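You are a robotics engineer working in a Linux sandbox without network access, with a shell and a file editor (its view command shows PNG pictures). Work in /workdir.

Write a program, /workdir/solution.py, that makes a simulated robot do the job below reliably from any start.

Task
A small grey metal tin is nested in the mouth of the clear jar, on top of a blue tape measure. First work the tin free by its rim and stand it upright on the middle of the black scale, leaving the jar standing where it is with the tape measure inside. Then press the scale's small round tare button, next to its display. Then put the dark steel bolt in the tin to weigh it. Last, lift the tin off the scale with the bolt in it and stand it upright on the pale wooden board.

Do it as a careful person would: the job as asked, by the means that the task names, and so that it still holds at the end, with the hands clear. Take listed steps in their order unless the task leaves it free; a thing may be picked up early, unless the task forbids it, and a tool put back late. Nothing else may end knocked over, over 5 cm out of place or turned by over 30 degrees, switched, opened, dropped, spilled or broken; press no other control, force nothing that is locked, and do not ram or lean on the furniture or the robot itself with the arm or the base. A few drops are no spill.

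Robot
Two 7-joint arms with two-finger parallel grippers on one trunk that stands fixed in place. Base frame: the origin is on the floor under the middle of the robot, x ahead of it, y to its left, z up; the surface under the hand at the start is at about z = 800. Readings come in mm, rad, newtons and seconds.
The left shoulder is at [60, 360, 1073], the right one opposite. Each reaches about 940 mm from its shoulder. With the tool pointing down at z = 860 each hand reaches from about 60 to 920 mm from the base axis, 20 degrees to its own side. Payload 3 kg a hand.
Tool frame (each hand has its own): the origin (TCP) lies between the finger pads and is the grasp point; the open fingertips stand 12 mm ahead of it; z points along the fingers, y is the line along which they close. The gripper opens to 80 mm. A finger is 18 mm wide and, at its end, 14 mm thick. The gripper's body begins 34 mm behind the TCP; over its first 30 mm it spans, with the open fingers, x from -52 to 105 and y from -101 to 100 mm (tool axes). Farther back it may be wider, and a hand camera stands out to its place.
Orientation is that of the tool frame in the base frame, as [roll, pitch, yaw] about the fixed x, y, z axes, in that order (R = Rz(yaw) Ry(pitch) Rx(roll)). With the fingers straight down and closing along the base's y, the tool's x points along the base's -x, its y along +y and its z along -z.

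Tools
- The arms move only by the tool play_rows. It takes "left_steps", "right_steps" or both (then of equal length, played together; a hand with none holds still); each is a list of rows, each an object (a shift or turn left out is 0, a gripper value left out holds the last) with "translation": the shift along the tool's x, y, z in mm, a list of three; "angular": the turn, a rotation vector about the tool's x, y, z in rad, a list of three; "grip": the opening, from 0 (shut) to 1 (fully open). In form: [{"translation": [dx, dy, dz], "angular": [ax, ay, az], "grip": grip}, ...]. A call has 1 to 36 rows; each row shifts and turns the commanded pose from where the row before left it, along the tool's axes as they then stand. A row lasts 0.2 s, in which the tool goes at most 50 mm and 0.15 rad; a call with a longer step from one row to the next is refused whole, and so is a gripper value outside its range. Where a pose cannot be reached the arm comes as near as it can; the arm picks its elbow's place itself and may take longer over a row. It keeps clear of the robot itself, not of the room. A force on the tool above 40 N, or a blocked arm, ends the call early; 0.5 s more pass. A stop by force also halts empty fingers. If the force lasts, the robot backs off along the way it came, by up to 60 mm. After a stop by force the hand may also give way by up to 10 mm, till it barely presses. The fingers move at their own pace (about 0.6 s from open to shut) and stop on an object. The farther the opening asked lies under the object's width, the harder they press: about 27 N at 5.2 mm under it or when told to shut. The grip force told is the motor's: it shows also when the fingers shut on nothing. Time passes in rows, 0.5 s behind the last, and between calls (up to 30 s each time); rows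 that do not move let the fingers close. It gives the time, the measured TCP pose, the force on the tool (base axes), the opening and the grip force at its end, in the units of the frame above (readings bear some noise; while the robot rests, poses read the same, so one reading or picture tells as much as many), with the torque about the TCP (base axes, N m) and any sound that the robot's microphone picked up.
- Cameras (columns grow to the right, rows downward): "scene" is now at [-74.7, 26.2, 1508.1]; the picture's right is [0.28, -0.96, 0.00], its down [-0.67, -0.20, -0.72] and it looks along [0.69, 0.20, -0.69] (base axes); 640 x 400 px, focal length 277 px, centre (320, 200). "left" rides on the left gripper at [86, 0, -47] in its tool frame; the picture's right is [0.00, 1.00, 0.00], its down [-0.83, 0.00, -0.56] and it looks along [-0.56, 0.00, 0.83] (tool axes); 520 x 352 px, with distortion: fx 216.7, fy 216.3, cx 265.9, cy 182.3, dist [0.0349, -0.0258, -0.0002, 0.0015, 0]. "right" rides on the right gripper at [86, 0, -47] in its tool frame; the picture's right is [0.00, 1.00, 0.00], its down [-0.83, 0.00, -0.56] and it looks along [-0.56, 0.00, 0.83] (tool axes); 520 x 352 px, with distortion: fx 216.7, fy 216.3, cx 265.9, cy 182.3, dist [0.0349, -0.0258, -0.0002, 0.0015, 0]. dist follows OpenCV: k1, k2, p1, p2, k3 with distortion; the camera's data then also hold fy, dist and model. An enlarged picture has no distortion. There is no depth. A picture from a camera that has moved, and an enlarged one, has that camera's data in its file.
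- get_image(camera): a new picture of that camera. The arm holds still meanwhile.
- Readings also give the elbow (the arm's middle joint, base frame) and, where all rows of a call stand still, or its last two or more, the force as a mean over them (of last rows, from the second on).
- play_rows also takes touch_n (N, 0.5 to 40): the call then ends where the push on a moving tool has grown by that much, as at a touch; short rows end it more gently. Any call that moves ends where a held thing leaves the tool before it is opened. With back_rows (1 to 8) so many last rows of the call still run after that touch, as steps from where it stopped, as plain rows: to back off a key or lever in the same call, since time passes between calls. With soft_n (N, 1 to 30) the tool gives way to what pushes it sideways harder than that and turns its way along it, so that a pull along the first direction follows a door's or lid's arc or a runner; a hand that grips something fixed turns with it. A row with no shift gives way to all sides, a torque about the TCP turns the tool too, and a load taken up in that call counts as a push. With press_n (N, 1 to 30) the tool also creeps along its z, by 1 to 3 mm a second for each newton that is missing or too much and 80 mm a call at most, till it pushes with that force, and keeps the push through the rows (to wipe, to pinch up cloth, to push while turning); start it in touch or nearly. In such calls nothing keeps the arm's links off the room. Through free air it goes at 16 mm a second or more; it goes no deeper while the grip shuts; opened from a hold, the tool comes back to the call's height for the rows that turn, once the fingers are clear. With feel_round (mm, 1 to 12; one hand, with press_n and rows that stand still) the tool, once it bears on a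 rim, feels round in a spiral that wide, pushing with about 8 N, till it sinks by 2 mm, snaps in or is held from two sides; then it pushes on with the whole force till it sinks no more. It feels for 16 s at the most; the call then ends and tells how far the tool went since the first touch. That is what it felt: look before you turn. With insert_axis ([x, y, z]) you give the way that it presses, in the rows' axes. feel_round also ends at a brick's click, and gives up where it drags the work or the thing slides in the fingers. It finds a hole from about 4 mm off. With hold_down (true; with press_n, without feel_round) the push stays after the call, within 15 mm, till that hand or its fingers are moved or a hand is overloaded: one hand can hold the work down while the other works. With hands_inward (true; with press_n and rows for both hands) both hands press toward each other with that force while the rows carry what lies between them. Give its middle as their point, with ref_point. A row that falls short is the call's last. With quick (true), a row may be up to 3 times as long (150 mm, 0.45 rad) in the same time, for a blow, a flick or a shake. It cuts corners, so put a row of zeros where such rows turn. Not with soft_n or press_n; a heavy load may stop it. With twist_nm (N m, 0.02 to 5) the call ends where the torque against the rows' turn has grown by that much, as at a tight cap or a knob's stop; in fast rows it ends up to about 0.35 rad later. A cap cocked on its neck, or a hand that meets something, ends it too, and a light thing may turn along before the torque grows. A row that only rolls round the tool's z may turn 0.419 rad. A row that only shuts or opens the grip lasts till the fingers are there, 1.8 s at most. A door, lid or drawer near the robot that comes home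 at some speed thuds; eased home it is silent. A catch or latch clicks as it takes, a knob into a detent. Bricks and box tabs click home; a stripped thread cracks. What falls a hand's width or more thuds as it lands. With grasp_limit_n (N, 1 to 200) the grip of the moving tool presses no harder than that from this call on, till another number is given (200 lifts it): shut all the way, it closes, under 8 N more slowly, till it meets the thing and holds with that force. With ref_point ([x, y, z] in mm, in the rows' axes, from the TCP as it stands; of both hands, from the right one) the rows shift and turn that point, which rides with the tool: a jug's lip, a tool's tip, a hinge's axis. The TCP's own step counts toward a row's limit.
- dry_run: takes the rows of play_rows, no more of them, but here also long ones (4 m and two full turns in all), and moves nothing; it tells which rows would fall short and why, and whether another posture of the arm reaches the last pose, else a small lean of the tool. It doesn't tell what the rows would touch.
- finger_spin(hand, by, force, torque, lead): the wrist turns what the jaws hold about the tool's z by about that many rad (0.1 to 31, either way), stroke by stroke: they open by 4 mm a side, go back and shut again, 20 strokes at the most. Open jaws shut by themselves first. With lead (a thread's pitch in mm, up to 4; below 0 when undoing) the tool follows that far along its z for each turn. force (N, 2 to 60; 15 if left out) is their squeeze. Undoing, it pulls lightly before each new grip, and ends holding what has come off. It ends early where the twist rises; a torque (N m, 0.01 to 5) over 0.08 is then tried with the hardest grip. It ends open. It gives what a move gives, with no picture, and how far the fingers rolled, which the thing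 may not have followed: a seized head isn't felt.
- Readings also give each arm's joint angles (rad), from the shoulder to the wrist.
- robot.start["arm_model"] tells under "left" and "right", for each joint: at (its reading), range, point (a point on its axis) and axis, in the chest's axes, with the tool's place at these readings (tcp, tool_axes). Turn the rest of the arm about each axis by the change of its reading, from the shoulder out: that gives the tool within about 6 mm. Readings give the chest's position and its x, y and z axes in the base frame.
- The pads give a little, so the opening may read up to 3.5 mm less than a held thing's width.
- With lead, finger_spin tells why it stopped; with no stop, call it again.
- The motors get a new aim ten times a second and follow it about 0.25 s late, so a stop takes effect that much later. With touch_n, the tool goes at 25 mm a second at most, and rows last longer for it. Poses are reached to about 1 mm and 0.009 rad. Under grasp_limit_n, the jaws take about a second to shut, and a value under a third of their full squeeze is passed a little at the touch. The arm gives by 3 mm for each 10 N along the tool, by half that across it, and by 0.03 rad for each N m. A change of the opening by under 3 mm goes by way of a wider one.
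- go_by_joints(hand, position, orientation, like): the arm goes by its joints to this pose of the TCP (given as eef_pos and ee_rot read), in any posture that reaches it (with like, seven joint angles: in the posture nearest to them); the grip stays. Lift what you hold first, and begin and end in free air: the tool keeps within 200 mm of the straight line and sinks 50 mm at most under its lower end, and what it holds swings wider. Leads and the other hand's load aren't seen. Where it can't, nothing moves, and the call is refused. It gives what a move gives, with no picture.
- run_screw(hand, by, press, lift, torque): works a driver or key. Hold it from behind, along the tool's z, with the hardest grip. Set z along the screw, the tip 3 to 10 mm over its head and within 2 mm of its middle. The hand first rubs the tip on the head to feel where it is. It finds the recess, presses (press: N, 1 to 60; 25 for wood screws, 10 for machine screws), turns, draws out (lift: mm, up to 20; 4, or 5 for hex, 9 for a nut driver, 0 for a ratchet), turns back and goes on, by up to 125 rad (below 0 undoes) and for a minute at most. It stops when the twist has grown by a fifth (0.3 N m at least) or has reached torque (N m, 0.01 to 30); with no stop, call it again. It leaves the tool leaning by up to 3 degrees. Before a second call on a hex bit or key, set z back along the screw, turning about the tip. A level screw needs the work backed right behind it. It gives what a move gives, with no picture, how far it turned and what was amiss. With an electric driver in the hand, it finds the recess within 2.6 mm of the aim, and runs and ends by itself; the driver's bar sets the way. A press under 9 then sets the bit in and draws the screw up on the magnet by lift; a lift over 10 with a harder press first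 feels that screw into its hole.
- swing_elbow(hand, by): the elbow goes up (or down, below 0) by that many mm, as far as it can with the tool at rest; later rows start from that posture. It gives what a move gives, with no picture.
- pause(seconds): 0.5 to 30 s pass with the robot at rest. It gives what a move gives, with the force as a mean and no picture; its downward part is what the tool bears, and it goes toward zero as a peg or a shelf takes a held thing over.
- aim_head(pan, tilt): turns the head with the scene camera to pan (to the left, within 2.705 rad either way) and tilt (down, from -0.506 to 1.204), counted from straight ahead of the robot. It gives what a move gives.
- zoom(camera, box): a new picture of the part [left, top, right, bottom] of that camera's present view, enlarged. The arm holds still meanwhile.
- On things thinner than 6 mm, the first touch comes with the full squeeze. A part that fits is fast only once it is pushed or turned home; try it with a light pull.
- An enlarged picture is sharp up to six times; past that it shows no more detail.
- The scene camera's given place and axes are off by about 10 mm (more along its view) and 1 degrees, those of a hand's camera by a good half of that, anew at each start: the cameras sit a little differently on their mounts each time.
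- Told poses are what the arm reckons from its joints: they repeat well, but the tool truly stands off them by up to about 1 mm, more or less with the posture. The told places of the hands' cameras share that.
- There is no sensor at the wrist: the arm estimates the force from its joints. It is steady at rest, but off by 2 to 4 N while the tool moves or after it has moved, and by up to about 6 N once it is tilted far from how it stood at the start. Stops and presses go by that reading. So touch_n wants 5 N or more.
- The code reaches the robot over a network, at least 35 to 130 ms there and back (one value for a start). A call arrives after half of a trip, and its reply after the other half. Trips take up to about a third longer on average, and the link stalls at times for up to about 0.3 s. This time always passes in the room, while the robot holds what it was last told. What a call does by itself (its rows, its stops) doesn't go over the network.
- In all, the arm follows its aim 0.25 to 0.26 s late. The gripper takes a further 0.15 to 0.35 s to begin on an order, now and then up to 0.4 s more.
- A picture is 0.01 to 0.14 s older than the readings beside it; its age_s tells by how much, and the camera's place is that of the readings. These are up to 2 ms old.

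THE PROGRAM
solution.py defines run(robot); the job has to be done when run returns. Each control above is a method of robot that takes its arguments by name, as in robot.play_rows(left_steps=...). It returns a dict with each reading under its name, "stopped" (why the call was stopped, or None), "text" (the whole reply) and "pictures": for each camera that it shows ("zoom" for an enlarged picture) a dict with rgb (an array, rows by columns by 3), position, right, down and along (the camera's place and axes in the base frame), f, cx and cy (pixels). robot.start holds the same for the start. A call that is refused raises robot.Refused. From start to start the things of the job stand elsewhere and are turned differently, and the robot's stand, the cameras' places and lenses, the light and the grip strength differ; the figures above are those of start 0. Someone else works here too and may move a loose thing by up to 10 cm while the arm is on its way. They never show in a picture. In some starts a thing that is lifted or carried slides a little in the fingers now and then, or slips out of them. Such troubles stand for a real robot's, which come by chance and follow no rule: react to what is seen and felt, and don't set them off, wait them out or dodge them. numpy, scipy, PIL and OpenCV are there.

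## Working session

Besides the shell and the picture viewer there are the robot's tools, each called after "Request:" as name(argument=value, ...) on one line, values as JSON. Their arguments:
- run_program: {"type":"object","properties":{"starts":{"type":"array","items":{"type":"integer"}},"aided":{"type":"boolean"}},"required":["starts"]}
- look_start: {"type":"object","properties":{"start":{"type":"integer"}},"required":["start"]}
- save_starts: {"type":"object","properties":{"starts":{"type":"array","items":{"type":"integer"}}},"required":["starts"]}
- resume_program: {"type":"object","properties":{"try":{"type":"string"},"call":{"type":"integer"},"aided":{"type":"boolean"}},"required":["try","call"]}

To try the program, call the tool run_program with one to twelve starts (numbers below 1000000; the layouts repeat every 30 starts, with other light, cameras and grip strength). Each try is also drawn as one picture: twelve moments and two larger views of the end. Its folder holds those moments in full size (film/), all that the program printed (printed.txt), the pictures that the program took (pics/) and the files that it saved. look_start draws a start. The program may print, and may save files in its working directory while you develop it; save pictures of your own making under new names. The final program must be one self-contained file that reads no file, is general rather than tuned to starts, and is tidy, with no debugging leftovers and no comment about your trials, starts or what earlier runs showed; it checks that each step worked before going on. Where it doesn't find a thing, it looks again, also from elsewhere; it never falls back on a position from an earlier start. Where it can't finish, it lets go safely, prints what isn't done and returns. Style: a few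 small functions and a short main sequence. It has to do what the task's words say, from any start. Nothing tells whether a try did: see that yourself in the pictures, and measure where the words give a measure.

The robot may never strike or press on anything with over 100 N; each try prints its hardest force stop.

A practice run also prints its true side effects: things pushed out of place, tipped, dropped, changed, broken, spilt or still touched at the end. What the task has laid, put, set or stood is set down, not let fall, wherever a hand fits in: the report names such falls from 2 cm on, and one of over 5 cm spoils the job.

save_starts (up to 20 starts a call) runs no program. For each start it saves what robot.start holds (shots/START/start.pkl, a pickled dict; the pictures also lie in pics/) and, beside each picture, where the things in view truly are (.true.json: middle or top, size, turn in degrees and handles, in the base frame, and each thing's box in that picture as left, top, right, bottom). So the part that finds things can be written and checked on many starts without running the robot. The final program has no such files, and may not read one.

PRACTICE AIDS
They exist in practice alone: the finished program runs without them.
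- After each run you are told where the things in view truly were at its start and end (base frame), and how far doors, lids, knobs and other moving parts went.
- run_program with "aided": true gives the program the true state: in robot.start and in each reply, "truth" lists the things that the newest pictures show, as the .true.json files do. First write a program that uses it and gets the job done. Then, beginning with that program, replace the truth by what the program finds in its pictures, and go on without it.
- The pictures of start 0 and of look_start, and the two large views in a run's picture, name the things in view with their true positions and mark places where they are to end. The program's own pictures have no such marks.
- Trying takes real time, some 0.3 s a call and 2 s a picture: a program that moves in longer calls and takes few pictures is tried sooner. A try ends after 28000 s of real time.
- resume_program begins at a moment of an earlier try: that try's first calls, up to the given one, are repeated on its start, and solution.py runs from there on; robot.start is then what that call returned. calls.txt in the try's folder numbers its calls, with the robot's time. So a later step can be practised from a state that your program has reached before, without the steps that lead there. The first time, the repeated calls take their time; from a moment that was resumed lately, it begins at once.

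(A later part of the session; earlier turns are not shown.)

Request:
run_program(starts=[652590,393932,449545,517882,381975,177411,942307,165178,638059,657738,61752,646741])

```text
start 652590: the program ran to its end; ended at 210 s after 113 calls; force stops 0; side effects: none; picture: runs/029_start652590/film.png
truly, at the start (base frame, mm): small tin middle [810.0, -126.0, 906.0], turned -90.0 degrees; kitchen scale pan top [668.0, 160.0, 818.0], turned -90.0 degrees; kitchen scale tare button middle [564.0, 105.0, 819.0], slid to -0.0 (shut 0.0, open 2.0); bolt middle [856.0, 78.0, 806.0], turned 173.0 degrees; cage base board middle [608.0, -81.0, 807.0], turned 85.0 degrees; bottle cap middle [889.0, -331.0, 995.0], turned -70.0 degrees; kitchen scale middle [650.0, 160.0, 809.0], turned -90.0 degrees
truly, at the end (base frame, mm): small tin middle [610.0, -82.0, 850.0], turned -82.0 degrees; kitchen scale pan top [668.0, 160.0, 818.0], turned -90.0 degrees; kitchen scale tare button middle [564.0, 105.0, 819.0], slid to -0.0 (shut 0.0, open 2.0); bolt middle [609.0, -89.0, 825.0], turned 127.0 degrees; cage base board middle [608.0, -81.0, 807.0], turned 85.0 degrees; bottle cap middle [889.0, -331.0, 995.0], turned -70.0 degrees; kitchen scale middle [650.0, 160.0, 809.0], turned -90.0 degrees
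truly, parts that move: kitchen scale tare button slides from 0 (shut) to 2 (open) mm: -0 at the start, -0 to 1.5 on the way, -0 at the end; row of wire ends turns from 0 (shut) to 100 (open) degrees: -0 at the start, -0 to -0 on the way, -0 at the end; row of wire tips turns from 0 (shut) to 120 (open) degrees: -0 at the start, -0 to -0 on the way, -0 at the end; long-nose pliers handle turns from 0 (shut) to 30 (open) degrees: 0 at the start, 0 to 0 on the way, 0 at the end; row of wire ends turns from 0 (shut) to 100 (open) degrees: 0 at the start, 0 to 0 on the way, 0 at the end; row of wire tips turns from 0 (shut) to 120 (open) degrees: -0 at the start, -0 to -0 on the way, -0 at the end; row of wire tips turns from 0 (shut) to 120 (open) degrees: -0 at the start, -0 to -0 on the way, -0 at the end
Done.

start 393932: the program ran to its end; ended at 197 s after 102 calls; force stops 0; side effects: none; picture: runs/029_start393932/film.png
truly, at the start (base frame, mm): small tin middle [759.0, -76.0, 906.0], turned -90.0 degrees; kitchen scale pan top [618.0, 210.0, 818.0], turned -90.0 degrees; kitchen scale tare button middle [514.0, 155.0, 819.0], slid to -0.0 (shut 0.0, open 2.0); bolt middle [823.0, 165.0, 806.0], turned 87.0 degrees; cage base board middle [581.0, -190.0, 807.0], turned -75.0 degrees; bottle cap middle [839.0, -281.0, 995.0], turned -70.0 degrees; kitchen scale middle [600.0, 210.0, 809.0], turned -90.0 degrees; water bottle middle [839.0, -281.0, 899.0], turned -70.0 degrees; brush jar middle [760.0, -80.0, 860.0], turned -90.0 degrees; tape measure middle [760.0, -80.0, 837.0], turned -90.0 degrees
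truly, at the end (base frame, mm): small tin middle [582.0, -191.0, 850.0], turned -98.0 degrees; kitchen scale pan top [618.0, 210.0, 818.0], turned -90.0 degrees; kitchen scale tare button middle [514.0, 155.0, 819.0], slid to -0.0 (shut 0.0, open 2.0); bolt middle [577.0, -195.0, 825.0], turned 113.0 degrees; cage base board middle [581.0, -190.0, 807.0], turned -75.0 degrees; kitchen scale middle [600.0, 210.0, 809.0], turned -90.0 degrees; bottle cap middle [839.0, -281.0, 995.0], turned -70.0 degrees
truly, parts that move: kitchen scale tare button slides from 0 (shut) to 2 (open) mm: -0 at the start, -0 to 1.5 on the way, -0 at the end; long-nose pliers handle turns from 0 (shut) to 30 (open) degrees: 0 at the start, 0 to 0 on the way, 0 at the end; row of wire ends turns from 0 (shut) to 100 (open) degrees: -0 at the start, -0 to -0 on the way, -0 at the end; row of wire ends turns from 0 (shut) to 100 (open) degrees: -0 at the start, -0 to -0 on the way, -0 at the end; row of wire tips turns from 0 (shut) to 120 (open) degrees: -0 at the start, -0 to -0 on the way, -0 at the end; row of wire tips turns from 0 (shut) to 120 (open) degrees: -0 at the start, -0 to -0 on the way, -0 at the end; row of wire ends turns from 0 (shut) to 100 (open) degrees: -0 at the start, -0 to -0 on the way, -0 at the end; row of wire tips turns from 0 (shut) to 120 (open) degrees: -0 at the start, -0 to -0 on the way, -0 at the end
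Done.

start 449545: the program ran to its end; ended at 204 s after 104 calls; force stops 0; side effects: none; picture: runs/029_start449545/film.png
truly, at the start (base frame, mm): small tin middle [759.0, -126.0, 906.0], turned -90.0 degrees; kitchen scale pan top [618.0, 160.0, 818.0], turned -90.0 degrees; kitchen scale tare button middle [514.0, 105.0, 819.0], slid to -0.0 (shut 0.0, open 2.0); bolt middle [751.0, -19.0, 806.0], turned -136.0 degrees; cage base board middle [535.0, -116.0, 807.0], turned -84.0 degrees; bottle cap middle [839.0, -331.0, 995.0], turned -70.0 degrees; kitchen scale middle [600.0, 160.0, 809.0], turned -90.0 degrees; brush jar middle [760.0, -130.0, 860.0], turned -90.0 degrees; tape measure middle [760.0, -130.0, 837.0], turned -90.0 degrees; water bottle middle [839.0, -331.0, 899.0], turned -70.0 degrees
truly, at the end (base frame, mm): small tin middle [538.0, -120.0, 850.0], turned -83.0 degrees; kitchen scale pan top [618.0, 160.0, 818.0], turned -90.0 degrees; kitchen scale tare button middle [514.0, 105.0, 819.0], slid to -0.0 (shut 0.0, open 2.0); bolt middle [526.0, -109.0, 825.0], turned -43.0 degrees; cage base board middle [535.0, -116.0, 807.0], turned -84.0 degrees; bottle cap middle [839.0, -331.0, 995.0], turned -70.0 degrees; kitchen scale middle [600.0, 160.0, 809.0], turned -90.0 degrees; water bottle middle [839.0, -331.0, 899.0], turned -70.0 degrees
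truly, parts that move: kitchen scale tare button slides from 0 (shut) to 2 (open) mm: -0 at the start, -0 to 1.5 on the way, -0 at the end; row of wire tips turns from 0 (shut) to 120 (open) degrees: -0 at the start, -0 to -0 on the way, -0 at the end; row of wire ends turns from 0 (shut) to 100 (open) degrees: -0 at the start, -0 to -0 on the way, -0 at the end; row of wire ends turns from 0 (shut) to 100 (open) degrees: -0 at the start, -0 to -0 on the way, -0 at the end; row of wire tips turns from 0 (shut) to 120 (open) degrees: -0 at the start, -0 to -0 on the way, -0 at the end; row of wire ends turns from 0 (shut) to 100 (open) degrees: 0 at the start, 0 to 0 on the way, 0 at the end; row of wire tips turns from 0 (shut) to 120 (open) degrees: -0 at the start, -0 to -0 on the way, -0 at the end; row of wire tips turns from 0 (shut) to 120 (open) degrees: -0 at the start, -0 to -0 on the way, -0 at the end
Done.

start 517882: the program ran to its end; ended at 223 s after 113 calls; force stops 0; side effects: none; picture: runs/029_start517882/film.png
truly, at the start (base frame, mm): small tin middle [759.0, -126.0, 906.0], turned -90.0 degrees; kitchen scale pan top [618.0, 160.0, 818.0], turned -90.0 degrees; kitchen scale tare button middle [514.0, 105.0, 819.0], slid to -0.0 (shut 0.0, open 2.0); bolt middle [796.0, 143.0, 806.0], turned 166.0 degrees; cage base board middle [579.0, -274.0, 807.0], turned 1.0 degrees; bottle cap middle [839.0, -331.0, 995.0], turned -70.0 degrees; brush jar middle [760.0, -130.0, 860.0], turned -90.0 degrees; water bottle middle [839.0, -331.0, 899.0], turned -70.0 degrees; tape measure middle [760.0, -130.0, 837.0], turned -90.0 degrees; kitchen scale middle [600.0, 160.0, 809.0], turned -90.0 degrees; wire frame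 middle [867.0, -330.0, 812.0], turned -92.0 degrees; wire frame middle [873.0, -322.0, 814.0], turned -84.0 degrees; wire frame middle [863.0, -331.0, 808.0], turned -92.0 degrees; wire frame middle [871.0, -328.0, 810.0], turned -84.0 degrees; wire frame middle [868.0, -332.0, 805.0], turned -91.0 degrees; wire frame middle [863.0, -327.0, 801.0], turned -91.0 degrees
truly, at the end (base frame, mm): small tin middle [579.0, -275.0, 850.0], turned -101.0 degrees; kitchen scale pan top [618.0, 160.0, 818.0], turned -90.0 degrees; kitchen scale tare button middle [514.0, 105.0, 819.0], slid to -0.0 (shut 0.0, open 2.0); bolt middle [577.0, -275.0, 825.0], turned 104.0 degrees; cage base board middle [579.0, -274.0, 807.0], turned 1.0 degrees; bottle cap middle [839.0, -331.0, 995.0], turned -70.0 degrees; kitchen scale middle [600.0, 160.0, 809.0], turned -90.0 degrees; water bottle middle [839.0, -331.0, 899.0], turned -70.0 degrees
truly, parts that move: kitchen scale tare button slides from 0 (shut) to 2 (open) mm: -0 at the start, -0 to 1.6 on the way, -0 at the end; row of wire tips turns from 0 (shut) to 120 (open) degrees: -0 at the start, -0 to -0 on the way, -0 at the end; row of wire ends turns from 0 (shut) to 100 (open) degrees: -0 at the start, -0 to -0 on the way, -0 at the end; row of wire ends turns from 0 (shut) to 100 (open) degrees: -0 at the start, -0 to -0 on the way, -0 at the end; row of wire tips turns from 0 (shut) to 120 (open) degrees: -0 at the start, -0 to -0 on the way, -0 at the end; row of wire ends turns from 0 (shut) to 100 (open) degrees: 0 at the start, 0 to 0 on the way, 0 at the end; row of wire tips turns from 0 (shut) to 120 (open) degrees: -0 at the start, -0 to -0 on the way, -0 at the end; row of wire tips turns from 0 (shut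) to 120 (open) degrees: -0 at the start, -0 to -0 on the way, -0 at the end
Done.

start 381975: the program ran to its end; ended at 194 s after 102 calls; force stops 0; side effects: none; picture: runs/029_start381975/film.png
truly, at the start (base frame, mm): small tin middle [759.0, -126.0, 906.0], turned -90.0 degrees; kitchen scale pan top [618.0, 160.0, 818.0], turned -90.0 degrees; kitchen scale tare button middle [514.0, 105.0, 819.0], slid to -0.0 (shut 0.0, open 2.0); bolt middle [720.0, 36.0, 806.0], turned -86.0 degrees; cage base board middle [573.0, -183.0, 807.0], turned -104.0 degrees; bottle cap middle [839.0, -331.0, 995.0], turned -70.0 degrees; brush jar middle [760.0, -130.0, 860.0], turned -90.0 degrees; kitchen scale middle [600.0, 160.0, 809.0], turned -90.0 degrees; tape measure middle [760.0, -130.0, 837.0], turned -90.0 degrees
truly, at the end (base frame, mm): small tin middle [577.0, -185.0, 850.0], turned -97.0 degrees; kitchen scale pan top [618.0, 160.0, 818.0], turned -90.0 degrees; kitchen scale tare button middle [514.0, 105.0, 819.0], slid to -0.0 (shut 0.0, open 2.0); bolt middle [571.0, -187.0, 825.0], turned -60.0 degrees; cage base board middle [573.0, -183.0, 807.0], turned -104.0 degrees; bottle cap middle [839.0, -331.0, 995.0], turned -70.0 degrees; kitchen scale middle [600.0, 160.0, 809.0], turned -90.0 degrees; water bottle middle [839.0, -331.0, 899.0], turned -70.0 degrees
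truly, parts that move: kitchen scale tare button slides from 0 (shut) to 2 (open) mm: -0 at the start, -0 to 1.6 on the way, -0 at the end; row of wire tips turns from 0 (shut) to 120 (open) degrees: -0 at the start, -0 to -0 on the way, -0 at the end; row of wire ends turns from 0 (shut) to 100 (open) degrees: -0 at the start, -0 to -0 on the way, -0 at the end; row of wire ends turns from 0 (shut) to 100 (open) degrees: -0 at the start, -0 to -0 on the way, -0 at the end; row of wire tips turns from 0 (shut) to 120 (open) degrees: -0 at the start, -0 to -0 on the way, -0 at the end; row of wire ends turns from 0 (shut) to 100 (open) degrees: -0 at the start, -0 to -0 on the way, -0 at the end; row of wire tips turns from 0 (shut) to 120 (open) degrees: -0 at the start, -0 to -0 on the way, -0 at the end; row of wire ends turns from 0 (shut) to 100 (open) degrees: 0 at the start, 0 to 0 on the way, 0 at the end
Done.

start 177411: the program ran to its end; ended at 217 s after 114 calls; force stops 0; side effects: none; picture: runs/029_start177411/film.png
truly, at the start (base frame, mm): small tin middle [809.0, -76.0, 906.0], turned -90.0 degrees; kitchen scale pan top [668.0, 210.0, 818.0], turned -90.0 degrees; kitchen scale tare button middle [564.0, 155.0, 819.0], slid to -0.0 (shut 0.0, open 2.0); bolt middle [809.0, 246.0, 806.0], turned 35.0 degrees; cage base board middle [616.0, -110.0, 807.0], turned -58.0 degrees; bottle cap middle [889.0, -281.0, 995.0], turned -70.0 degrees; kitchen scale middle [650.0, 210.0, 809.0], turned -90.0 degrees; brush jar middle [810.0, -80.0, 860.0], turned -90.0 degrees; water bottle middle [889.0, -281.0, 899.0], turned -70.0 degrees; tape measure middle [810.0, -80.0, 837.0], turned -90.0 degrees
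truly, at the end (base frame, mm): small tin middle [618.0, -110.0, 850.0], turned -93.0 degrees; kitchen scale pan top [668.0, 210.0, 818.0], turned -90.0 degrees; kitchen scale tare button middle [564.0, 155.0, 819.0], slid to -0.0 (shut 0.0, open 2.0); bolt middle [614.0, -116.0, 825.0], turned 123.0 degrees; cage base board middle [616.0, -110.0, 807.0], turned -58.0 degrees; kitchen scale middle [650.0, 210.0, 809.0], turned -90.0 degrees; bottle cap middle [889.0, -281.0, 995.0], turned -70.0 degrees
truly, parts that move: kitchen scale tare button slides from 0 (shut) to 2 (open) mm: -0 at the start, -0 to 1.5 on the way, -0 at the end; long-nose pliers handle turns from 0 (shut) to 30 (open) degrees: 0 at the start, 0 to 0 on the way, 0 at the end; row of wire tips turns from 0 (shut) to 120 (open) degrees: -0 at the start, -0 to -0 on the way, -0 at the end; row of wire tips turns from 0 (shut) to 120 (open) degrees: -0 at the start, -0 to -0 on the way, -0 at the end; row of wire tips turns from 0 (shut) to 120 (open) degrees: -0 at the start, -0 to -0 on the way, -0 at the end; row of wire tips turns from 0 (shut) to 120 (open) degrees: -0 at the start, -0 to -0 on the way, -0 at the end
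Done.

start 942307: the program ran to its end; ended at 194 s after 102 calls; force stops 0; side effects: none; picture: runs/029_start942307/film.png
truly, at the start (base frame, mm): small tin middle [860.0, -126.0, 906.0], turned -90.0 degrees; kitchen scale pan top [718.0, 160.0, 818.0], turned -90.0 degrees; kitchen scale tare button middle [614.0, 105.0, 819.0], slid to -0.0 (shut 0.0, open 2.0); bolt middle [903.0, 173.0, 806.0], turned 134.0 degrees; cage base board middle [664.0, -264.0, 807.0], turned -105.0 degrees; kitchen scale middle [700.0, 160.0, 809.0], turned -90.0 degrees
truly, at the end (base frame, mm): small tin middle [666.0, -264.0, 850.0], turned -103.0 degrees; kitchen scale pan top [718.0, 160.0, 818.0], turned -90.0 degrees; kitchen scale tare button middle [614.0, 105.0, 819.0], slid to -0.0 (shut 0.0, open 2.0); bolt middle [673.0, -261.0, 825.0], turned 103.0 degrees; cage base board middle [664.0, -264.0, 807.0], turned -105.0 degrees
truly, parts that move: kitchen scale tare button slides from 0 (shut) to 2 (open) mm: -0 at the start, -0 to 1.5 on the way, -0 at the end; long-nose pliers handle turns from 0 (shut) to 30 (open) degrees: 0 at the start, 0 to 0 on the way, 0 at the end
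Done.

start 165178: the program ran to its end; ended at 201 s after 103 calls; force stops 0; side effects: none; picture: runs/029_start165178/film.png
truly, at the start (base frame, mm): small tin middle [760.0, -126.0, 906.0], turned -90.0 degrees; kitchen scale pan top [618.0, 160.0, 818.0], turned -90.0 degrees; kitchen scale tare button middle [514.0, 105.0, 819.0], slid to -0.0 (shut 0.0, open 2.0); bolt middle [785.0, 156.0, 806.0], turned 137.0 degrees; cage base board middle [550.0, -91.0, 807.0], turned -79.0 degrees; bottle cap middle [839.0, -331.0, 995.0], turned -70.0 degrees; kitchen scale middle [600.0, 160.0, 809.0], turned -90.0 degrees
truly, at the end (base frame, mm): small tin middle [550.0, -91.0, 850.0], turned -85.0 degrees; kitchen scale pan top [618.0, 160.0, 818.0], turned -90.0 degrees; kitchen scale tare button middle [514.0, 105.0, 819.0], slid to -0.0 (shut 0.0, open 2.0); bolt middle [544.0, -94.0, 825.0], turned 127.0 degrees; cage base board middle [550.0, -91.0, 807.0], turned -79.0 degrees; bottle cap middle [839.0, -331.0, 995.0], turned -70.0 degrees; kitchen scale middle [600.0, 160.0, 809.0], turned -90.0 degrees; water bottle middle [839.0, -331.0, 899.0], turned -70.0 degrees
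truly, parts that move: kitchen scale tare button slides from 0 (shut) to 2 (open) mm: -0 at the start, -0 to 1.5 on the way, -0 at the end; row of wire tips turns from 0 (shut) to 120 (open) degrees: -0 at the start, -0 to -0 on the way, -0 at the end; row of wire ends turns from 0 (shut) to 100 (open) degrees: -0 at the start, -0 to -0 on the way, -0 at the end; row of wire ends turns from 0 (shut) to 100 (open) degrees: -0 at the start, -0 to -0 on the way, -0 at the end; row of wire tips turns from 0 (shut) to 120 (open) degrees: -0 at the start, -0 to -0 on the way, -0 at the end; row of wire ends turns from 0 (shut) to 100 (open) degrees: 0 at the start, 0 to 0 on the way, 0 at the end; row of wire tips turns from 0 (shut) to 120 (open) degrees: -0 at the start, -0 to -0 on the way, -0 at the end; row of wire tips turns from 0 (shut) to 120 (open) degrees: -0 at the start, -0 to -0 on the way, -0 at the end
Done.

start 638059: the program ran to its end; ended at 191 s after 102 calls; force stops 0; side effects: none; picture: runs/029_start638059/film.png
truly, at the start (base frame, mm): small tin middle [859.0, -126.0, 906.0], turned -90.0 degrees; kitchen scale pan top [718.0, 160.0, 818.0], turned -90.0 degrees; kitchen scale tare button middle [614.0, 105.0, 819.0], slid to -0.0 (shut 0.0, open 2.0); bolt middle [856.0, 76.0, 806.0], turned -85.0 degrees; cage base board middle [711.0, -290.0, 807.0], turned 83.0 degrees; bottle cap middle [939.0, -331.0, 995.0], turned -70.0 degrees; kitchen scale middle [700.0, 160.0, 809.0], turned -90.0 degrees
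truly, at the end (base frame, mm): small tin middle [714.0, -291.0, 850.0], turned -107.0 degrees; kitchen scale pan top [718.0, 160.0, 818.0], turned -90.0 degrees; kitchen scale tare button middle [614.0, 105.0, 819.0], slid to -0.0 (shut 0.0, open 2.0); bolt middle [708.0, -294.0, 825.0], turned -70.0 degrees; cage base board middle [711.0, -290.0, 807.0], turned 83.0 degrees
truly, parts that move: kitchen scale tare button slides from 0 (shut) to 2 (open) mm: -0 at the start, -0 to 1.5 on the way, -0 at the end; long-nose pliers handle turns from 0 (shut) to 30 (open) degrees: 0 at the start, 0 to 0 on the way, 0 at the end
Done.

start 657738: the program ran to its end; ended at 214 s after 114 calls; force stops 0; side effects: none; picture: runs/029_start657738/film.png
truly, at the start (base frame, mm): small tin middle [809.0, -76.0, 906.0], turned -90.0 degrees; kitchen scale pan top [668.0, 210.0, 818.0], turned -90.0 degrees; kitchen scale tare button middle [564.0, 155.0, 819.0], slid to -0.0 (shut 0.0, open 2.0); bolt middle [911.0, 229.0, 806.0], turned -11.0 degrees; cage base board middle [619.0, -192.0, 807.0], turned -128.0 degrees; bottle cap middle [889.0, -281.0, 995.0], turned -70.0 degrees; kitchen scale middle [650.0, 210.0, 809.0], turned -90.0 degrees
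truly, at the end (base frame, mm): small tin middle [623.0, -195.0, 850.0], turned -101.0 degrees; kitchen scale pan top [668.0, 210.0, 818.0], turned -90.0 degrees; kitchen scale tare button middle [564.0, 155.0, 819.0], slid to -0.0 (shut 0.0, open 2.0); bolt middle [615.0, -197.0, 825.0], turned -50.0 degrees; cage base board middle [619.0, -192.0, 807.0], turned -128.0 degrees; kitchen scale middle [650.0, 210.0, 809.0], turned -90.0 degrees; bottle cap middle [889.0, -281.0, 995.0], turned -70.0 degrees
truly, parts that move: kitchen scale tare button slides from 0 (shut) to 2 (open) mm: -0 at the start, -0 to 1.4 on the way, -0 at the end; long-nose pliers handle turns from 0 (shut) to 30 (open) degrees: 0 at the start, 0 to 0 on the way, 0 at the end; row of wire ends turns from 0 (shut) to 100 (open) degrees: 0 at the start, 0 to 0 on the way, 0 at the end; row of wire tips turns from 0 (shut) to 120 (open) degrees: -0 at the start, -0 to -0 on the way, -0 at the end; row of wire tips turns from 0 (shut) to 120 (open) degrees: -0 at the start, -0 to -0 on the way, -0 at the end; row of wire ends turns from 0 (shut) to 100 (open) degrees: 0 at the start, 0 to 0 on the way, 0 at the end; row of wire tips turns from 0 (shut) to 120 (open) degrees: -0 at the start, -0 to -0 on the way, -0 at the end; row of wire ends turns from 0 (shut) to 100 (open) degrees: -0 at the start, -0 to -0 on the way, -0 at the end
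Done.

start 61752: the program ran to its end; ended at 195 s after 103 calls; force stops 0; side effects: none; picture: runs/029_start61752/film.png
truly, at the start (base frame, mm): small tin middle [759.0, -76.0, 906.0], turned -90.0 degrees; kitchen scale pan top [618.0, 210.0, 818.0], turned -90.0 degrees; kitchen scale tare button middle [514.0, 155.0, 819.0], slid to -0.0 (shut 0.0, open 2.0); bolt middle [750.0, 113.0, 806.0], turned 92.0 degrees; cage base board middle [567.0, -187.0, 807.0], turned -123.0 degrees; bottle cap middle [839.0, -281.0, 995.0], turned -70.0 degrees; brush jar middle [760.0, -80.0, 860.0], turned -90.0 degrees; kitchen scale middle [600.0, 210.0, 809.0], turned -90.0 degrees
truly, at the end (base frame, mm): small tin middle [569.0, -190.0, 850.0], turned -95.0 degrees; kitchen scale pan top [618.0, 210.0, 818.0], turned -90.0 degrees; kitchen scale tare button middle [514.0, 155.0, 819.0], slid to -0.0 (shut 0.0, open 2.0); bolt middle [574.0, -199.0, 825.0], turned 124.0 degrees; cage base board middle [567.0, -187.0, 807.0], turned -123.0 degrees; kitchen scale middle [600.0, 210.0, 809.0], turned -90.0 degrees; bottle cap middle [839.0, -281.0, 995.0], turned -70.0 degrees
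truly, parts that move: kitchen scale tare button slides from 0 (shut) to 2 (open) mm: -0 at the start, -0 to 1.6 on the way, -0 at the end; long-nose pliers handle turns from 0 (shut) to 30 (open) degrees: 0 at the start, 0 to 0 on the way, 0 at the end; row of wire ends turns from 0 (shut) to 100 (open) degrees: -0 at the start, -0 to -0 on the way, -0 at the end; row of wire ends turns from 0 (shut) to 100 (open) degrees: -0 at the start, -0 to -0 on the way, -0 at the end; row of wire tips turns from 0 (shut) to 120 (open) degrees: -0 at the start, -0 to -0 on the way, -0 at the end; row of wire tips turns from 0 (shut) to 120 (open) degrees: -0 at the start, -0 to -0 on the way, -0 at the end; row of wire ends turns from 0 (shut) to 100 (open) degrees: -0 at the start, -0 to -0 on the way, -0 at the end; row of wire tips turns from 0 (shut) to 120 (open) degrees: -0 at the start, -0 to -0 on the way, -0 at the end
Done.

start 646741: the program ran to its end; ended at 238 s after 124 calls; force stops 0; side effects: none; picture: runs/029_start646741/film.png
truly, at the start (base frame, mm): small tin middle [809.0, -76.0, 906.0], turned -90.0 degrees; kitchen scale pan top [668.0, 210.0, 818.0], turned -90.0 degrees; kitchen scale tare button middle [564.0, 155.0, 819.0], slid to -0.0 (shut 0.0, open 2.0); bolt middle [799.0, 116.0, 806.0], turned -12.0 degrees; cage base board middle [588.0, -114.0, 807.0], turned 91.0 degrees
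truly, at the end (base frame, mm): small tin middle [589.0, -117.0, 850.0], turned -89.0 degrees; kitchen scale pan top [668.0, 210.0, 818.0], turned -90.0 degrees; kitchen scale tare button middle [564.0, 155.0, 819.0], slid to -0.0 (shut 0.0, open 2.0); bolt middle [584.0, -120.0, 825.0], turned -52.0 degrees; cage base board middle [588.0, -114.0, 807.0], turned 91.0 degrees; kitchen scale middle [650.0, 210.0, 809.0], turned -90.0 degrees; bottle cap middle [889.0, -281.0, 995.0], turned -70.0 degrees
truly, parts that move: kitchen scale tare button slides from 0 (shut) to 2 (open) mm: -0 at the start, -0 to 1.6 on the way, -0 at the end; long-nose pliers handle turns from 0 (shut) to 30 (open) degrees: 0 at the start, 0 to 0 on the way, 0 at the end; row of wire tips turns from 0 (shut) to 120 (open) degrees: -0 at the start, -0 to -0 on the way, -0 at the end
Done.
```

Request:
run_program(starts=[769936,556391,478803,156029,409014,236630,345494,365537,178540,232205,399479,580716])

```text
start 769936: the program ran to its end; ended at 217 s after 113 calls; force stops 0; side effects: none; picture: runs/030_start769936/film.png
truly, at the start (base frame, mm): small tin middle [759.0, -126.0, 906.0], turned -90.0 degrees; kitchen scale pan top [618.0, 160.0, 818.0], turned -90.0 degrees; kitchen scale tare button middle [514.0, 105.0, 819.0], slid to -0.0 (shut 0.0, open 2.0); bolt middle [772.0, 107.0, 806.0], turned -4.0 degrees; cage base board middle [591.0, -221.0, 807.0], turned -86.0 degrees; bottle cap middle [839.0, -331.0, 995.0], turned -70.0 degrees; kitchen scale middle [600.0, 160.0, 809.0], turned -90.0 degrees
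truly, at the end (base frame, mm): small tin middle [596.0, -221.0, 850.0], turned -102.0 degrees; kitchen scale pan top [618.0, 160.0, 818.0], turned -90.0 degrees; kitchen scale tare button middle [514.0, 105.0, 819.0], slid to -0.0 (shut 0.0, open 2.0); bolt middle [592.0, -225.0, 825.0], turned -62.0 degrees; cage base board middle [591.0, -221.0, 807.0], turned -86.0 degrees; bottle cap middle [839.0, -331.0, 995.0], turned -70.0 degrees; kitchen scale middle [600.0, 160.0, 809.0], turned -90.0 degrees; water bottle middle [839.0, -331.0, 899.0], turned -70.0 degrees
truly, parts that move: kitchen scale tare button slides from 0 (shut) to 2 (open) mm: -0 at the start, -0 to 1.6 on the way, -0 at the end; row of wire tips turns from 0 (shut) to 120 (open) degrees: -0 at the start, -0 to -0 on the way, -0 at the end; row of wire ends turns from 0 (shut) to 100 (open) degrees: -0 at the start, -0 to -0 on the way, -0 at the end; row of wire ends turns from 0 (shut) to 100 (open) degrees: -0 at the start, -0 to -0 on the way, -0 at the end; row of wire tips turns from 0 (shut) to 120 (open) degrees: -0 at the start, -0 to -0 on the way, -0 at the end; row of wire ends turns from 0 (shut) to 100 (open) degrees: 0 at the start, 0 to 0 on the way, 0 at the end; row of wire tips turns from 0 (shut) to 120 (open) degrees: -0 at the start, -0 to -0 on the way, -0 at the end; row of wire ends turns from 0 (shut) to 100 (open) degrees: -0 at the start, -0 to -0 on the way, -0 at the end
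Done.

start 556391: the program ran to its end; ended at 214 s after 113 calls; force stops 0; side effects: none; picture: runs/030_start556391/film.png
truly, at the start (base frame, mm): small tin middle [760.0, -176.0, 906.0], turned -90.0 degrees; kitchen scale pan top [618.0, 110.0, 818.0], turned -90.0 degrees; kitchen scale tare button middle [514.0, 55.0, 819.0], slid to -0.0 (shut 0.0, open 2.0); bolt middle [772.0, 1.0, 806.0], turned 152.0 degrees; cage base board middle [612.0, -168.0, 807.0], turned 83.0 degrees; kitchen scale middle [600.0, 110.0, 809.0], turned -90.0 degrees
truly, at the end (base frame, mm): small tin middle [614.0, -171.0, 850.0], turned -84.0 degrees; kitchen scale pan top [618.0, 110.0, 818.0], turned -90.0 degrees; kitchen scale tare button middle [514.0, 55.0, 819.0], slid to -0.0 (shut 0.0, open 2.0); bolt middle [607.0, -167.0, 825.0], turned 121.0 degrees; cage base board middle [612.0, -168.0, 807.0], turned 83.0 degrees; bottle cap middle [839.0, -381.0, 995.0], turned -70.0 degrees; water bottle middle [839.0, -381.0, 899.0], turned -70.0 degrees
truly, parts that move: kitchen scale tare button slides from 0 (shut) to 2 (open) mm: -0 at the start, -0 to 1.5 on the way, -0 at the end; row of wire ends turns from 0 (shut) to 100 (open) degrees: -0 at the start, -0 to -0 on the way, -0 at the end; row of wire tips turns from 0 (shut) to 120 (open) degrees: -0 at the start, -0 to -0 on the way, -0 at the end; row of wire ends turns from 0 (shut) to 100 (open) degrees: -0 at the start, -0 to -0 on the way, -0 at the end; row of wire tips turns from 0 (shut) to 120 (open) degrees: -0 at the start, -0 to -0 on the way, -0 at the end; row of wire ends turns from 0 (shut) to 100 (open) degrees: -0 at the start, -0 to -0 on the way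, -0 at the end; row of wire tips turns from 0 (shut) to 120 (open) degrees: -0 at the start, -0 to -0 on the way, -0 at the end; row of wire ends turns from 0 (shut) to 100 (open) degrees: -0 at the start, -0 to -0 on the way, -0 at the end
Done.

start 478803: the program ran to its end; ended at 219 s after 114 calls; force stops 0; side effects: none; picture: runs/030_start478803/film.png
truly, at the start (base frame, mm): small tin middle [809.0, -126.0, 906.0], turned -90.0 degrees; kitchen scale pan top [668.0, 160.0, 818.0], turned -90.0 degrees; kitchen scale tare button middle [564.0, 105.0, 819.0], slid to -0.0 (shut 0.0, open 2.0); bolt middle [844.0, 73.0, 806.0], turned -152.0 degrees; cage base board middle [662.0, -90.0, 807.0], turned 97.0 degrees; kitchen scale middle [650.0, 160.0, 809.0], turned -90.0 degrees
truly, at the end (base frame, mm): small tin middle [665.0, -93.0, 850.0], turned -80.0 degrees; kitchen scale pan top [668.0, 160.0, 818.0], turned -90.0 degrees; kitchen scale tare button middle [564.0, 105.0, 819.0], slid to -0.0 (shut 0.0, open 2.0); bolt middle [659.0, -96.0, 825.0], turned -53.0 degrees; cage base board middle [662.0, -90.0, 807.0], turned 97.0 degrees; bottle cap middle [889.0, -331.0, 995.0], turned -70.0 degrees; kitchen scale middle [650.0, 160.0, 809.0], turned -90.0 degrees
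truly, parts that move: kitchen scale tare button slides from 0 (shut) to 2 (open) mm: -0 at the start, -0 to 1.6 on the way, -0 at the end; row of wire ends turns from 0 (shut) to 100 (open) degrees: -0 at the start, -0 to -0 on the way, -0 at the end; row of wire tips turns from 0 (shut) to 120 (open) degrees: -0 at the start, -0 to -0 on the way, -0 at the end; long-nose pliers handle turns from 0 (shut) to 30 (open) degrees: 0 at the start, 0 to 0 on the way, 0 at the end; row of wire ends turns from 0 (shut) to 100 (open) degrees: -0 at the start, -0 to -0 on the way, -0 at the end; row of wire tips turns from 0 (shut) to 120 (open) degrees: -0 at the start, -0 to -0 on the way, -0 at the end; row of wire ends turns from 0 (shut) to 100 (open) degrees: 0 at the start, 0 to 0 on the way, 0 at the end; row of wire tips turns from 0 (shut) to 120 (open) degrees: -0 at the start, -0 to -0 on the way, -0 at the end
Done.

start 156029: the program ran to its end; ended at 212 s after 113 calls; force stops 0; side effects: none; picture: runs/030_start156029/film.png
truly, at the start (base frame, mm): small tin middle [810.0, -126.0, 906.0], turned -90.0 degrees; kitchen scale pan top [668.0, 160.0, 818.0], turned -90.0 degrees; kitchen scale tare button middle [564.0, 105.0, 819.0], slid to -0.0 (shut 0.0, open 2.0); bolt middle [796.0, 90.0, 806.0], turned -138.0 degrees; cage base board middle [626.0, -158.0, 807.0], turned -82.0 degrees; kitchen scale middle [650.0, 160.0, 809.0], turned -90.0 degrees
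truly, at the end (base frame, mm): small tin middle [628.0, -161.0, 850.0], turned -87.0 degrees; kitchen scale pan top [668.0, 160.0, 818.0], turned -90.0 degrees; kitchen scale tare button middle [564.0, 105.0, 819.0], slid to -0.0 (shut 0.0, open 2.0); bolt middle [622.0, -162.0, 825.0], turned -59.0 degrees; cage base board middle [626.0, -158.0, 807.0], turned -81.0 degrees; bottle cap middle [889.0, -331.0, 995.0], turned -70.0 degrees; kitchen scale middle [650.0, 160.0, 809.0], turned -90.0 degrees
truly, parts that move: kitchen scale tare button slides from 0 (shut) to 2 (open) mm: -0 at the start, -0 to 1.5 on the way, -0 at the end; long-nose pliers handle turns from 0 (shut) to 30 (open) degrees: 0 at the start, 0 to 0 on the way, 0 at the end
Done.

start 409014: the program ran to its end; ended at 212 s after 113 calls; force stops 0; side effects: none; picture: runs/030_start409014/film.png
truly, at the start (base frame, mm): small tin middle [760.0, -76.0, 906.0], turned -90.0 degrees; kitchen scale pan top [618.0, 210.0, 818.0], turned -90.0 degrees; kitchen scale tare button middle [514.0, 155.0, 819.0], slid to -0.0 (shut 0.0, open 2.0); bolt middle [863.0, 179.0, 806.0], turned 5.0 degrees; cage base board middle [548.0, -39.0, 807.0], turned -86.0 degrees; bottle cap middle [839.0, -281.0, 995.0], turned -70.0 degrees; brush jar middle [760.0, -80.0, 860.0], turned -90.0 degrees; tape measure middle [760.0, -80.0, 837.0], turned -90.0 degrees; water bottle middle [839.0, -281.0, 899.0], turned -70.0 degrees
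truly, at the end (base frame, mm): small tin middle [550.0, -41.0, 850.0], turned -80.0 degrees; kitchen scale pan top [618.0, 210.0, 818.0], turned -90.0 degrees; kitchen scale tare button middle [514.0, 155.0, 819.0], slid to -0.0 (shut 0.0, open 2.0); bolt middle [543.0, -43.0, 825.0], turned -39.0 degrees; cage base board middle [548.0, -39.0, 807.0], turned -86.0 degrees; kitchen scale middle [600.0, 210.0, 809.0], turned -90.0 degrees; bottle cap middle [839.0, -281.0, 995.0], turned -70.0 degrees
truly, parts that move: kitchen scale tare button slides from 0 (shut) to 2 (open) mm: -0 at the start, -0 to 1.6 on the way, -0 at the end; long-nose pliers handle turns from 0 (shut) to 30 (open) degrees: 0 at the start, 0 to 0 on the way, -0 at the end; row of wire ends turns from 0 (shut) to 100 (open) degrees: -0 at the start, -0 to -0 on the way, -0 at the end; row of wire ends turns from 0 (shut) to 100 (open) degrees: -0 at the start, -0 to -0 on the way, -0 at the end; row of wire tips turns from 0 (shut) to 120 (open) degrees: -0 at the start, -0 to -0 on the way, -0 at the end; row of wire tips turns from 0 (shut) to 120 (open) degrees: -0 at the start, -0 to -0 on the way, -0 at the end; row of wire tips turns from 0 (shut) to 120 (open) degrees: -0 at the start, -0 to -0 on the way, -0 at the end; row of wire tips turns from 0 (shut) to 120 (open) degrees: -0 at the start, -0 to -0 on the way, -0 at the end
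Done.

start 236630: the program ran to its end; ended at 222 s after 115 calls; force stops 0; side effects: none; picture: runs/030_start236630/film.png
truly, at the start (base frame, mm): small tin middle [760.0, -176.0, 906.0], turned -90.0 degrees; kitchen scale pan top [618.0, 110.0, 818.0], turned -90.0 degrees; kitchen scale tare button middle [514.0, 55.0, 819.0], slid to -0.0 (shut 0.0, open 2.0); bolt middle [805.0, 88.0, 806.0], turned -166.0 degrees; cage base board middle [564.0, -194.0, 807.0], turned 83.0 degrees; kitchen scale middle [600.0, 110.0, 809.0], turned -90.0 degrees; bottle cap middle [839.0, -381.0, 995.0], turned -70.0 degrees; brush jar middle [760.0, -180.0, 860.0], turned -90.0 degrees; tape measure middle [760.0, -180.0, 837.0], turned -90.0 degrees
truly, at the end (base frame, mm): small tin middle [567.0, -194.0, 850.0], turned -94.0 degrees; kitchen scale pan top [618.0, 110.0, 818.0], turned -90.0 degrees; kitchen scale tare button middle [514.0, 55.0, 819.0], slid to -0.0 (shut 0.0, open 2.0); bolt middle [572.0, -188.0, 825.0], turned -85.0 degrees; cage base board middle [564.0, -194.0, 807.0], turned 83.0 degrees; bottle cap middle [839.0, -381.0, 995.0], turned -70.0 degrees; water bottle middle [839.0, -381.0, 899.0], turned -70.0 degrees
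truly, parts that move: kitchen scale tare button slides from 0 (shut) to 2 (open) mm: -0 at the start, -0 to 1.5 on the way, -0 at the end; row of wire ends turns from 0 (shut) to 100 (open) degrees: -0 at the start, -0 to -0 on the way, -0 at the end; row of wire tips turns from 0 (shut) to 120 (open) degrees: -0 at the start, -0 to -0 on the way, -0 at the end; row of wire ends turns from 0 (shut) to 100 (open) degrees: -0 at the start, -0 to -0 on the way, -0 at the end; row of wire tips turns from 0 (shut) to 120 (open) degrees: -0 at the start, -0 to -0 on the way, -0 at the end; row of wire ends turns from 0 (shut) to 100 (open) degrees: -0 at the start, -0 to -0 on the way, -0 at the end; row of wire tips turns from 0 (shut) to 120 (open) degrees: -0 at the start, -0 to -0 on the way, -0 at the end; row of wire ends turns from 0 (shut) to 100 (open) degrees: -0 at the start, -0 to -0 on the way, -0 at the end
Done.

start 345494: the program ran to its end; ended at 221 s after 113 calls; force stops 0; side effects: none; picture: runs/030_start345494/film.png
truly, at the start (base frame, mm): small tin middle [759.0, -126.0, 906.0], turned -90.0 degrees; kitchen scale pan top [618.0, 160.0, 818.0], turned -90.0 degrees; kitchen scale tare button middle [514.0, 105.0, 819.0], slid to -0.0 (shut 0.0, open 2.0); bolt middle [827.0, 122.0, 806.0], turned -20.0 degrees; cage base board middle [575.0, -150.0, 807.0], turned 86.0 degrees; bottle cap middle [839.0, -331.0, 995.0], turned -70.0 degrees; kitchen scale middle [600.0, 160.0, 809.0], turned -90.0 degrees; brush jar middle [760.0, -130.0, 860.0], turned -90.0 degrees; water bottle middle [839.0, -331.0, 899.0], turned -70.0 degrees; tape measure middle [760.0, -130.0, 837.0], turned -90.0 degrees
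truly, at the end (base frame, mm): small tin middle [579.0, -151.0, 850.0], turned -94.0 degrees; kitchen scale pan top [618.0, 160.0, 818.0], turned -90.0 degrees; kitchen scale tare button middle [514.0, 105.0, 819.0], slid to -0.0 (shut 0.0, open 2.0); bolt middle [574.0, -157.0, 825.0], turned -58.0 degrees; cage base board middle [575.0, -150.0, 807.0], turned 86.0 degrees; bottle cap middle [839.0, -331.0, 995.0], turned -70.0 degrees; kitchen scale middle [600.0, 160.0, 809.0], turned -90.0 degrees; water bottle middle [839.0, -331.0, 899.0], turned -70.0 degrees
truly, parts that move: kitchen scale tare button slides from 0 (shut) to 2 (open) mm: -0 at the start, -0 to 1.5 on the way, -0 at the end; row of wire tips turns from 0 (shut) to 120 (open) degrees: -0 at the start, -0 to -0 on the way, -0 at the end; row of wire ends turns from 0 (shut) to 100 (open) degrees: -0 at the start, -0 to -0 on the way, -0 at the end; row of wire ends turns from 0 (shut) to 100 (open) degrees: -0 at the start, -0 to -0 on the way, -0 at the end; row of wire tips turns from 0 (shut) to 120 (open) degrees: -0 at the start, -0 to -0 on the way, -0 at the end; row of wire tips turns from 0 (shut) to 120 (open) degrees: -0 at the start, -0 to -0 on the way, -0 at the end; row of wire ends turns from 0 (shut) to 100 (open) degrees: 0 at the start, 0 to 0 on the way, 0 at the end; row of wire tips turns from 0 (shut) to 120 (open) degrees: -0 at the start, -0 to -0 on the way, -0 at the end
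Done.

start 365537: the program ran to its end; ended at 213 s after 113 calls; force stops 0; side effects: none; picture: runs/030_start365537/film.png
truly, at the start (base frame, mm): small tin middle [809.0, -126.0, 906.0], turned -90.0 degrees; kitchen scale pan top [668.0, 160.0, 818.0], turned -90.0 degrees; kitchen scale tare button middle [564.0, 105.0, 819.0], slid to -0.0 (shut 0.0, open 2.0); bolt middle [862.0, 200.0, 806.0], turned 31.0 degrees; cage base board middle [620.0, -185.0, 807.0], turned -117.0 degrees; bottle cap middle [889.0, -331.0, 995.0], turned -70.0 degrees; brush jar middle [810.0, -130.0, 860.0], turned -90.0 degrees; tape measure middle [810.0, -130.0, 837.0], turned -90.0 degrees; water bottle middle [889.0, -331.0, 899.0], turned -70.0 degrees; kitchen scale middle [650.0, 160.0, 809.0], turned -90.0 degrees
truly, at the end (base frame, mm): small tin middle [623.0, -188.0, 850.0], turned -90.0 degrees; kitchen scale pan top [668.0, 160.0, 818.0], turned -90.0 degrees; kitchen scale tare button middle [564.0, 105.0, 819.0], slid to -0.0 (shut 0.0, open 2.0); bolt middle [617.0, -190.0, 825.0], turned 119.0 degrees; cage base board middle [620.0, -185.0, 807.0], turned -117.0 degrees; bottle cap middle [889.0, -331.0, 995.0], turned -70.0 degrees; kitchen scale middle [650.0, 160.0, 809.0], turned -90.0 degrees
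truly, parts that move: kitchen scale tare button slides from 0 (shut) to 2 (open) mm: -0 at the start, -0 to 1.5 on the way, -0 at the end; long-nose pliers handle turns from 0 (shut) to 30 (open) degrees: 0 at the start, 0 to 0 on the way, 0 at the end
Done.

start 178540: the program ran to its end; ended at 222 s after 113 calls; force stops 0; side effects: none; picture: runs/030_start178540/film.png
truly, at the start (base frame, mm): small tin middle [809.0, -126.0, 906.0], turned -90.0 degrees; kitchen scale pan top [668.0, 160.0, 818.0], turned -90.0 degrees; kitchen scale tare button middle [564.0, 105.0, 819.0], slid to -0.0 (shut 0.0, open 2.0); bolt middle [851.0, 80.0, 806.0], turned 5.0 degrees; cage base board middle [625.0, -253.0, 807.0], turned 122.0 degrees
truly, at the end (base frame, mm): small tin middle [627.0, -256.0, 850.0], turned -104.0 degrees; kitchen scale pan top [668.0, 160.0, 818.0], turned -90.0 degrees; kitchen scale tare button middle [564.0, 105.0, 819.0], slid to -0.0 (shut 0.0, open 2.0); bolt middle [624.0, -259.0, 825.0], turned 104.0 degrees; cage base board middle [625.0, -253.0, 807.0], turned 122.0 degrees; bottle cap middle [889.0, -331.0, 995.0], turned -70.0 degrees; kitchen scale middle [650.0, 160.0, 809.0], turned -90.0 degrees
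truly, parts that move: kitchen scale tare button slides from 0 (shut) to 2 (open) mm: -0 at the start, -0 to 1.5 on the way, -0 at the end; row of wire ends turns from 0 (shut) to 100 (open) degrees: -0 at the start, -0 to -0 on the way, -0 at the end; row of wire tips turns from 0 (shut) to 120 (open) degrees: -0 at the start, -0 to -0 on the way, -0 at the end; long-nose pliers handle turns from 0 (shut) to 30 (open) degrees: 0 at the start, 0 to 0 on the way, 0 at the end; row of wire tips turns from 0 (shut) to 120 (open) degrees: -0 at the start, -0 to -0 on the way, -0 at the end; row of wire tips turns from 0 (shut) to 120 (open) degrees: -0 at the start, -0 to -0 on the way, -0 at the end; row of wire tips turns from 0 (shut) to 120 (open) degrees: -0 at the start, -0 to -0 on the way, -0 at the end
Done.

start 232205: the program ran to its end; ended at 192 s after 102 calls; force stops 0; side effects: none; picture: runs/030_start232205/film.png
truly, at the start (base frame, mm): small tin middle [809.0, -126.0, 906.0], turned -90.0 degrees; kitchen scale pan top [668.0, 160.0, 818.0], turned -90.0 degrees; kitchen scale tare button middle [564.0, 105.0, 819.0], slid to -0.0 (shut 0.0, open 2.0); bolt middle [890.0, 100.0, 806.0], turned -92.0 degrees; cage base board middle [624.0, -284.0, 807.0], turned 179.0 degrees; bottle cap middle [889.0, -331.0, 995.0], turned -70.0 degrees; brush jar middle [810.0, -130.0, 860.0], turned -90.0 degrees; water bottle middle [889.0, -331.0, 899.0], turned -70.0 degrees; kitchen scale middle [650.0, 160.0, 809.0], turned -90.0 degrees; tape measure middle [810.0, -130.0, 837.0], turned -90.0 degrees
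truly, at the end (base frame, mm): small tin middle [626.0, -284.0, 850.0], turned -106.0 degrees; kitchen scale pan top [668.0, 160.0, 818.0], turned -90.0 degrees; kitchen scale tare button middle [564.0, 105.0, 819.0], slid to -0.0 (shut 0.0, open 2.0); bolt middle [627.0, -287.0, 825.0], turned -87.0 degrees; cage base board middle [624.0, -284.0, 807.0], turned 179.0 degrees; bottle cap middle [889.0, -331.0, 995.0], turned -70.0 degrees; kitchen scale middle [650.0, 160.0, 809.0], turned -90.0 degrees
truly, parts that move: kitchen scale tare button slides from 0 (shut) to 2 (open) mm: -0 at the start, -0 to 1.5 on the way, -0 at the end; row of wire ends turns from 0 (shut) to 100 (open) degrees: -0 at the start, -0 to -0 on the way, -0 at the end; row of wire tips turns from 0 (shut) to 120 (open) degrees: -0 at the start, -0 to -0 on the way, -0 at the end; long-nose pliers handle turns from 0 (shut) to 30 (open) degrees: 0 at the start, 0 to 0 on the way, 0 at the end; row of wire tips turns from 0 (shut) to 120 (open) degrees: -0 at the start, -0 to -0 on the way, -0 at the end; row of wire ends turns from 0 (shut) to 100 (open) degrees: 0 at the start, 0 to 0 on the way, 0 at the end; row of wire tips turns from 0 (shut) to 120 (open) degrees: -0 at the start, -0 to -0 on the way, -0 at the end; row of wire tips turns from 0 (shut) to 120 (open) degrees: -0 at the start, -0 to -0 on the way, -0 at the end
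Done.

start 399479: the program ran to its end; ended at 211 s after 114 calls; force stops 0; side effects: none; picture: runs/030_start399479/film.png
truly, at the start (base frame, mm): small tin middle [809.0, -126.0, 906.0], turned -90.0 degrees; kitchen scale pan top [668.0, 160.0, 818.0], turned -90.0 degrees; kitchen scale tare button middle [564.0, 105.0, 819.0], slid to -0.0 (shut 0.0, open 2.0); bolt middle [796.0, 90.0, 806.0], turned -138.0 degrees; cage base board middle [626.0, -158.0, 807.0], turned -82.0 degrees; kitchen scale middle [650.0, 160.0, 809.0], turned -90.0 degrees
truly, at the end (base frame, mm): small tin middle [628.0, -160.0, 850.0], turned -94.0 degrees; kitchen scale pan top [668.0, 160.0, 818.0], turned -90.0 degrees; kitchen scale tare button middle [564.0, 105.0, 819.0], slid to -0.0 (shut 0.0, open 2.0); bolt middle [623.0, -145.0, 825.0], turned -71.0 degrees; cage base board middle [626.0, -158.0, 807.0], turned -82.0 degrees; bottle cap middle [889.0, -331.0, 995.0], turned -70.0 degrees; kitchen scale middle [650.0, 160.0, 809.0], turned -90.0 degrees
truly, parts that move: kitchen scale tare button slides from 0 (shut) to 2 (open) mm: -0 at the start, -0 to 1.4 on the way, -0 at the end; row of wire tips turns from 0 (shut) to 120 (open) degrees: -0 at the start, -0 to -0 on the way, -0 at the end; long-nose pliers handle turns from 0 (shut) to 30 (open) degrees: 0 at the start, 0 to 0 on the way, 0 at the end; row of wire ends turns from 0 (shut) to 100 (open) degrees: 0 at the start, 0 to 0 on the way, 0 at the end; row of wire tips turns from 0 (shut) to 120 (open) degrees: -0 at the start, -0 to -0 on the way, -0 at the end; row of wire ends turns from 0 (shut) to 100 (open) degrees: -0 at the start, -0 to -0 on the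 way, -0 at the end; row of wire tips turns from 0 (shut) to 120 (open) degrees: -0 at the start, -0 to -0 on the way, -0 at the end
Done.

start 580716: the program ran to its end; ended at 194 s after 102 calls; force stops 1, the hardest at 40 N; side effects: none; picture: runs/030_start580716/film.png
truly, at the start (base frame, mm): small tin middle [809.0, -76.0, 906.0], turned -90.0 degrees; kitchen scale pan top [668.0, 210.0, 818.0], turned -90.0 degrees; kitchen scale tare button middle [564.0, 155.0, 819.0], slid to -0.0 (shut 0.0, open 2.0); bolt middle [849.0, 73.0, 806.0], turned 34.0 degrees; cage base board middle [623.0, -177.0, 807.0], turned 59.0 degrees; bottle cap middle [889.0, -281.0, 995.0], turned -70.0 degrees; brush jar middle [810.0, -80.0, 860.0], turned -90.0 degrees; water bottle middle [889.0, -281.0, 899.0], turned -70.0 degrees; kitchen scale middle [650.0, 210.0, 809.0], turned -90.0 degrees; tape measure middle [810.0, -80.0, 837.0], turned -90.0 degrees
truly, at the end (base frame, mm): small tin middle [624.0, -178.0, 850.0], turned -89.0 degrees; kitchen scale pan top [668.0, 210.0, 818.0], turned -90.0 degrees; kitchen scale tare button middle [564.0, 155.0, 819.0], slid to -0.0 (shut 0.0, open 2.0); bolt middle [623.0, -185.0, 825.0], turned 123.0 degrees; cage base board middle [623.0, -177.0, 807.0], turned 59.0 degrees; kitchen scale middle [650.0, 210.0, 809.0], turned -90.0 degrees; bottle cap middle [889.0, -281.0, 995.0], turned -70.0 degrees
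truly, parts that move: kitchen scale tare button slides from 0 (shut) to 2 (open) mm: -0 at the start, -0 to 1.5 on the way, -0 at the end; long-nose pliers handle turns from 0 (shut) to 30 (open) degrees: 0 at the start, 0 to 0 on the way, 0 at the end
Done.
```

```bash
cd /workdir && awk '{printf "%s:%s:%s  ", $1,$2,substr($4,1,4)}' runs/030_start580716/calls.txt | cut -c330-1500; cat > solution.py <<'EOF'
def run(robot):
    s = robot.start
    print(s['left_eef_pos'], s['right_eef_pos'], s['left_ft_force'], s['right_ft_force'], s.get('stopped'))
EOF
```

```text
lay  26:41.3:zoom  27:41.6:dry_  28:42.6:play  29:44.4:play  30:50.5:play  31:51.3:play  32:52.5:play  33:53.5:paus  34:58.9:play  35:64.8:play  36:64.9:zoom  37:67.8:play  38:67.9:zoom  39:68.1:dry_  40:70.2:play  41:70.2:zoom  42:70.4:dry_  43:71.3:play  44:76.1:play  45:77.3:play  46:79.0:play  47:79.0:dry_  48:83.6:play  49:83.7:zoom  50:89.1:play  51:90.2:play  52:91.6:play  53:94.3:play  54:94.4:zoom  55:96.4:play  56:96.5:zoom  57:96.7:dry_  58:99.7:play  59:99.8:zoom  60:101.9:play  61:105.1:play  62:107.1:play  63:109.1:paus  64:112.3:play  65:112.4:zoom  66:118.4:play  67:119.5:paus  68:123.5:play  69:123.6:zoom  70:125.0:play  71:133.0:play  72:136.0:play  73:137.3:play  74:138.5:play  75:140.7:play  76:145.8:play  77:145.9:zoom  78:151.2:play  79:156.3:play  80:156.4:zoom  81:159.8:play  82:159.9:zoom  83:160.1:dry_  84:162.1:play  85:162.2:zoom  86:162.3:dry_  87:163.3:play  88:168.1:play  89:169.4:play  90:171.0:play  91:171.1:dry_  92:175.6:play  93:175.7:zoom  94:180.7:play  95:181.8:play  96:183.2:play  97:185.6:play  98:185.7:zoom  99:187.6:play  100:187.7:zoom  101:193.2:play  102:194.3:play  
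```

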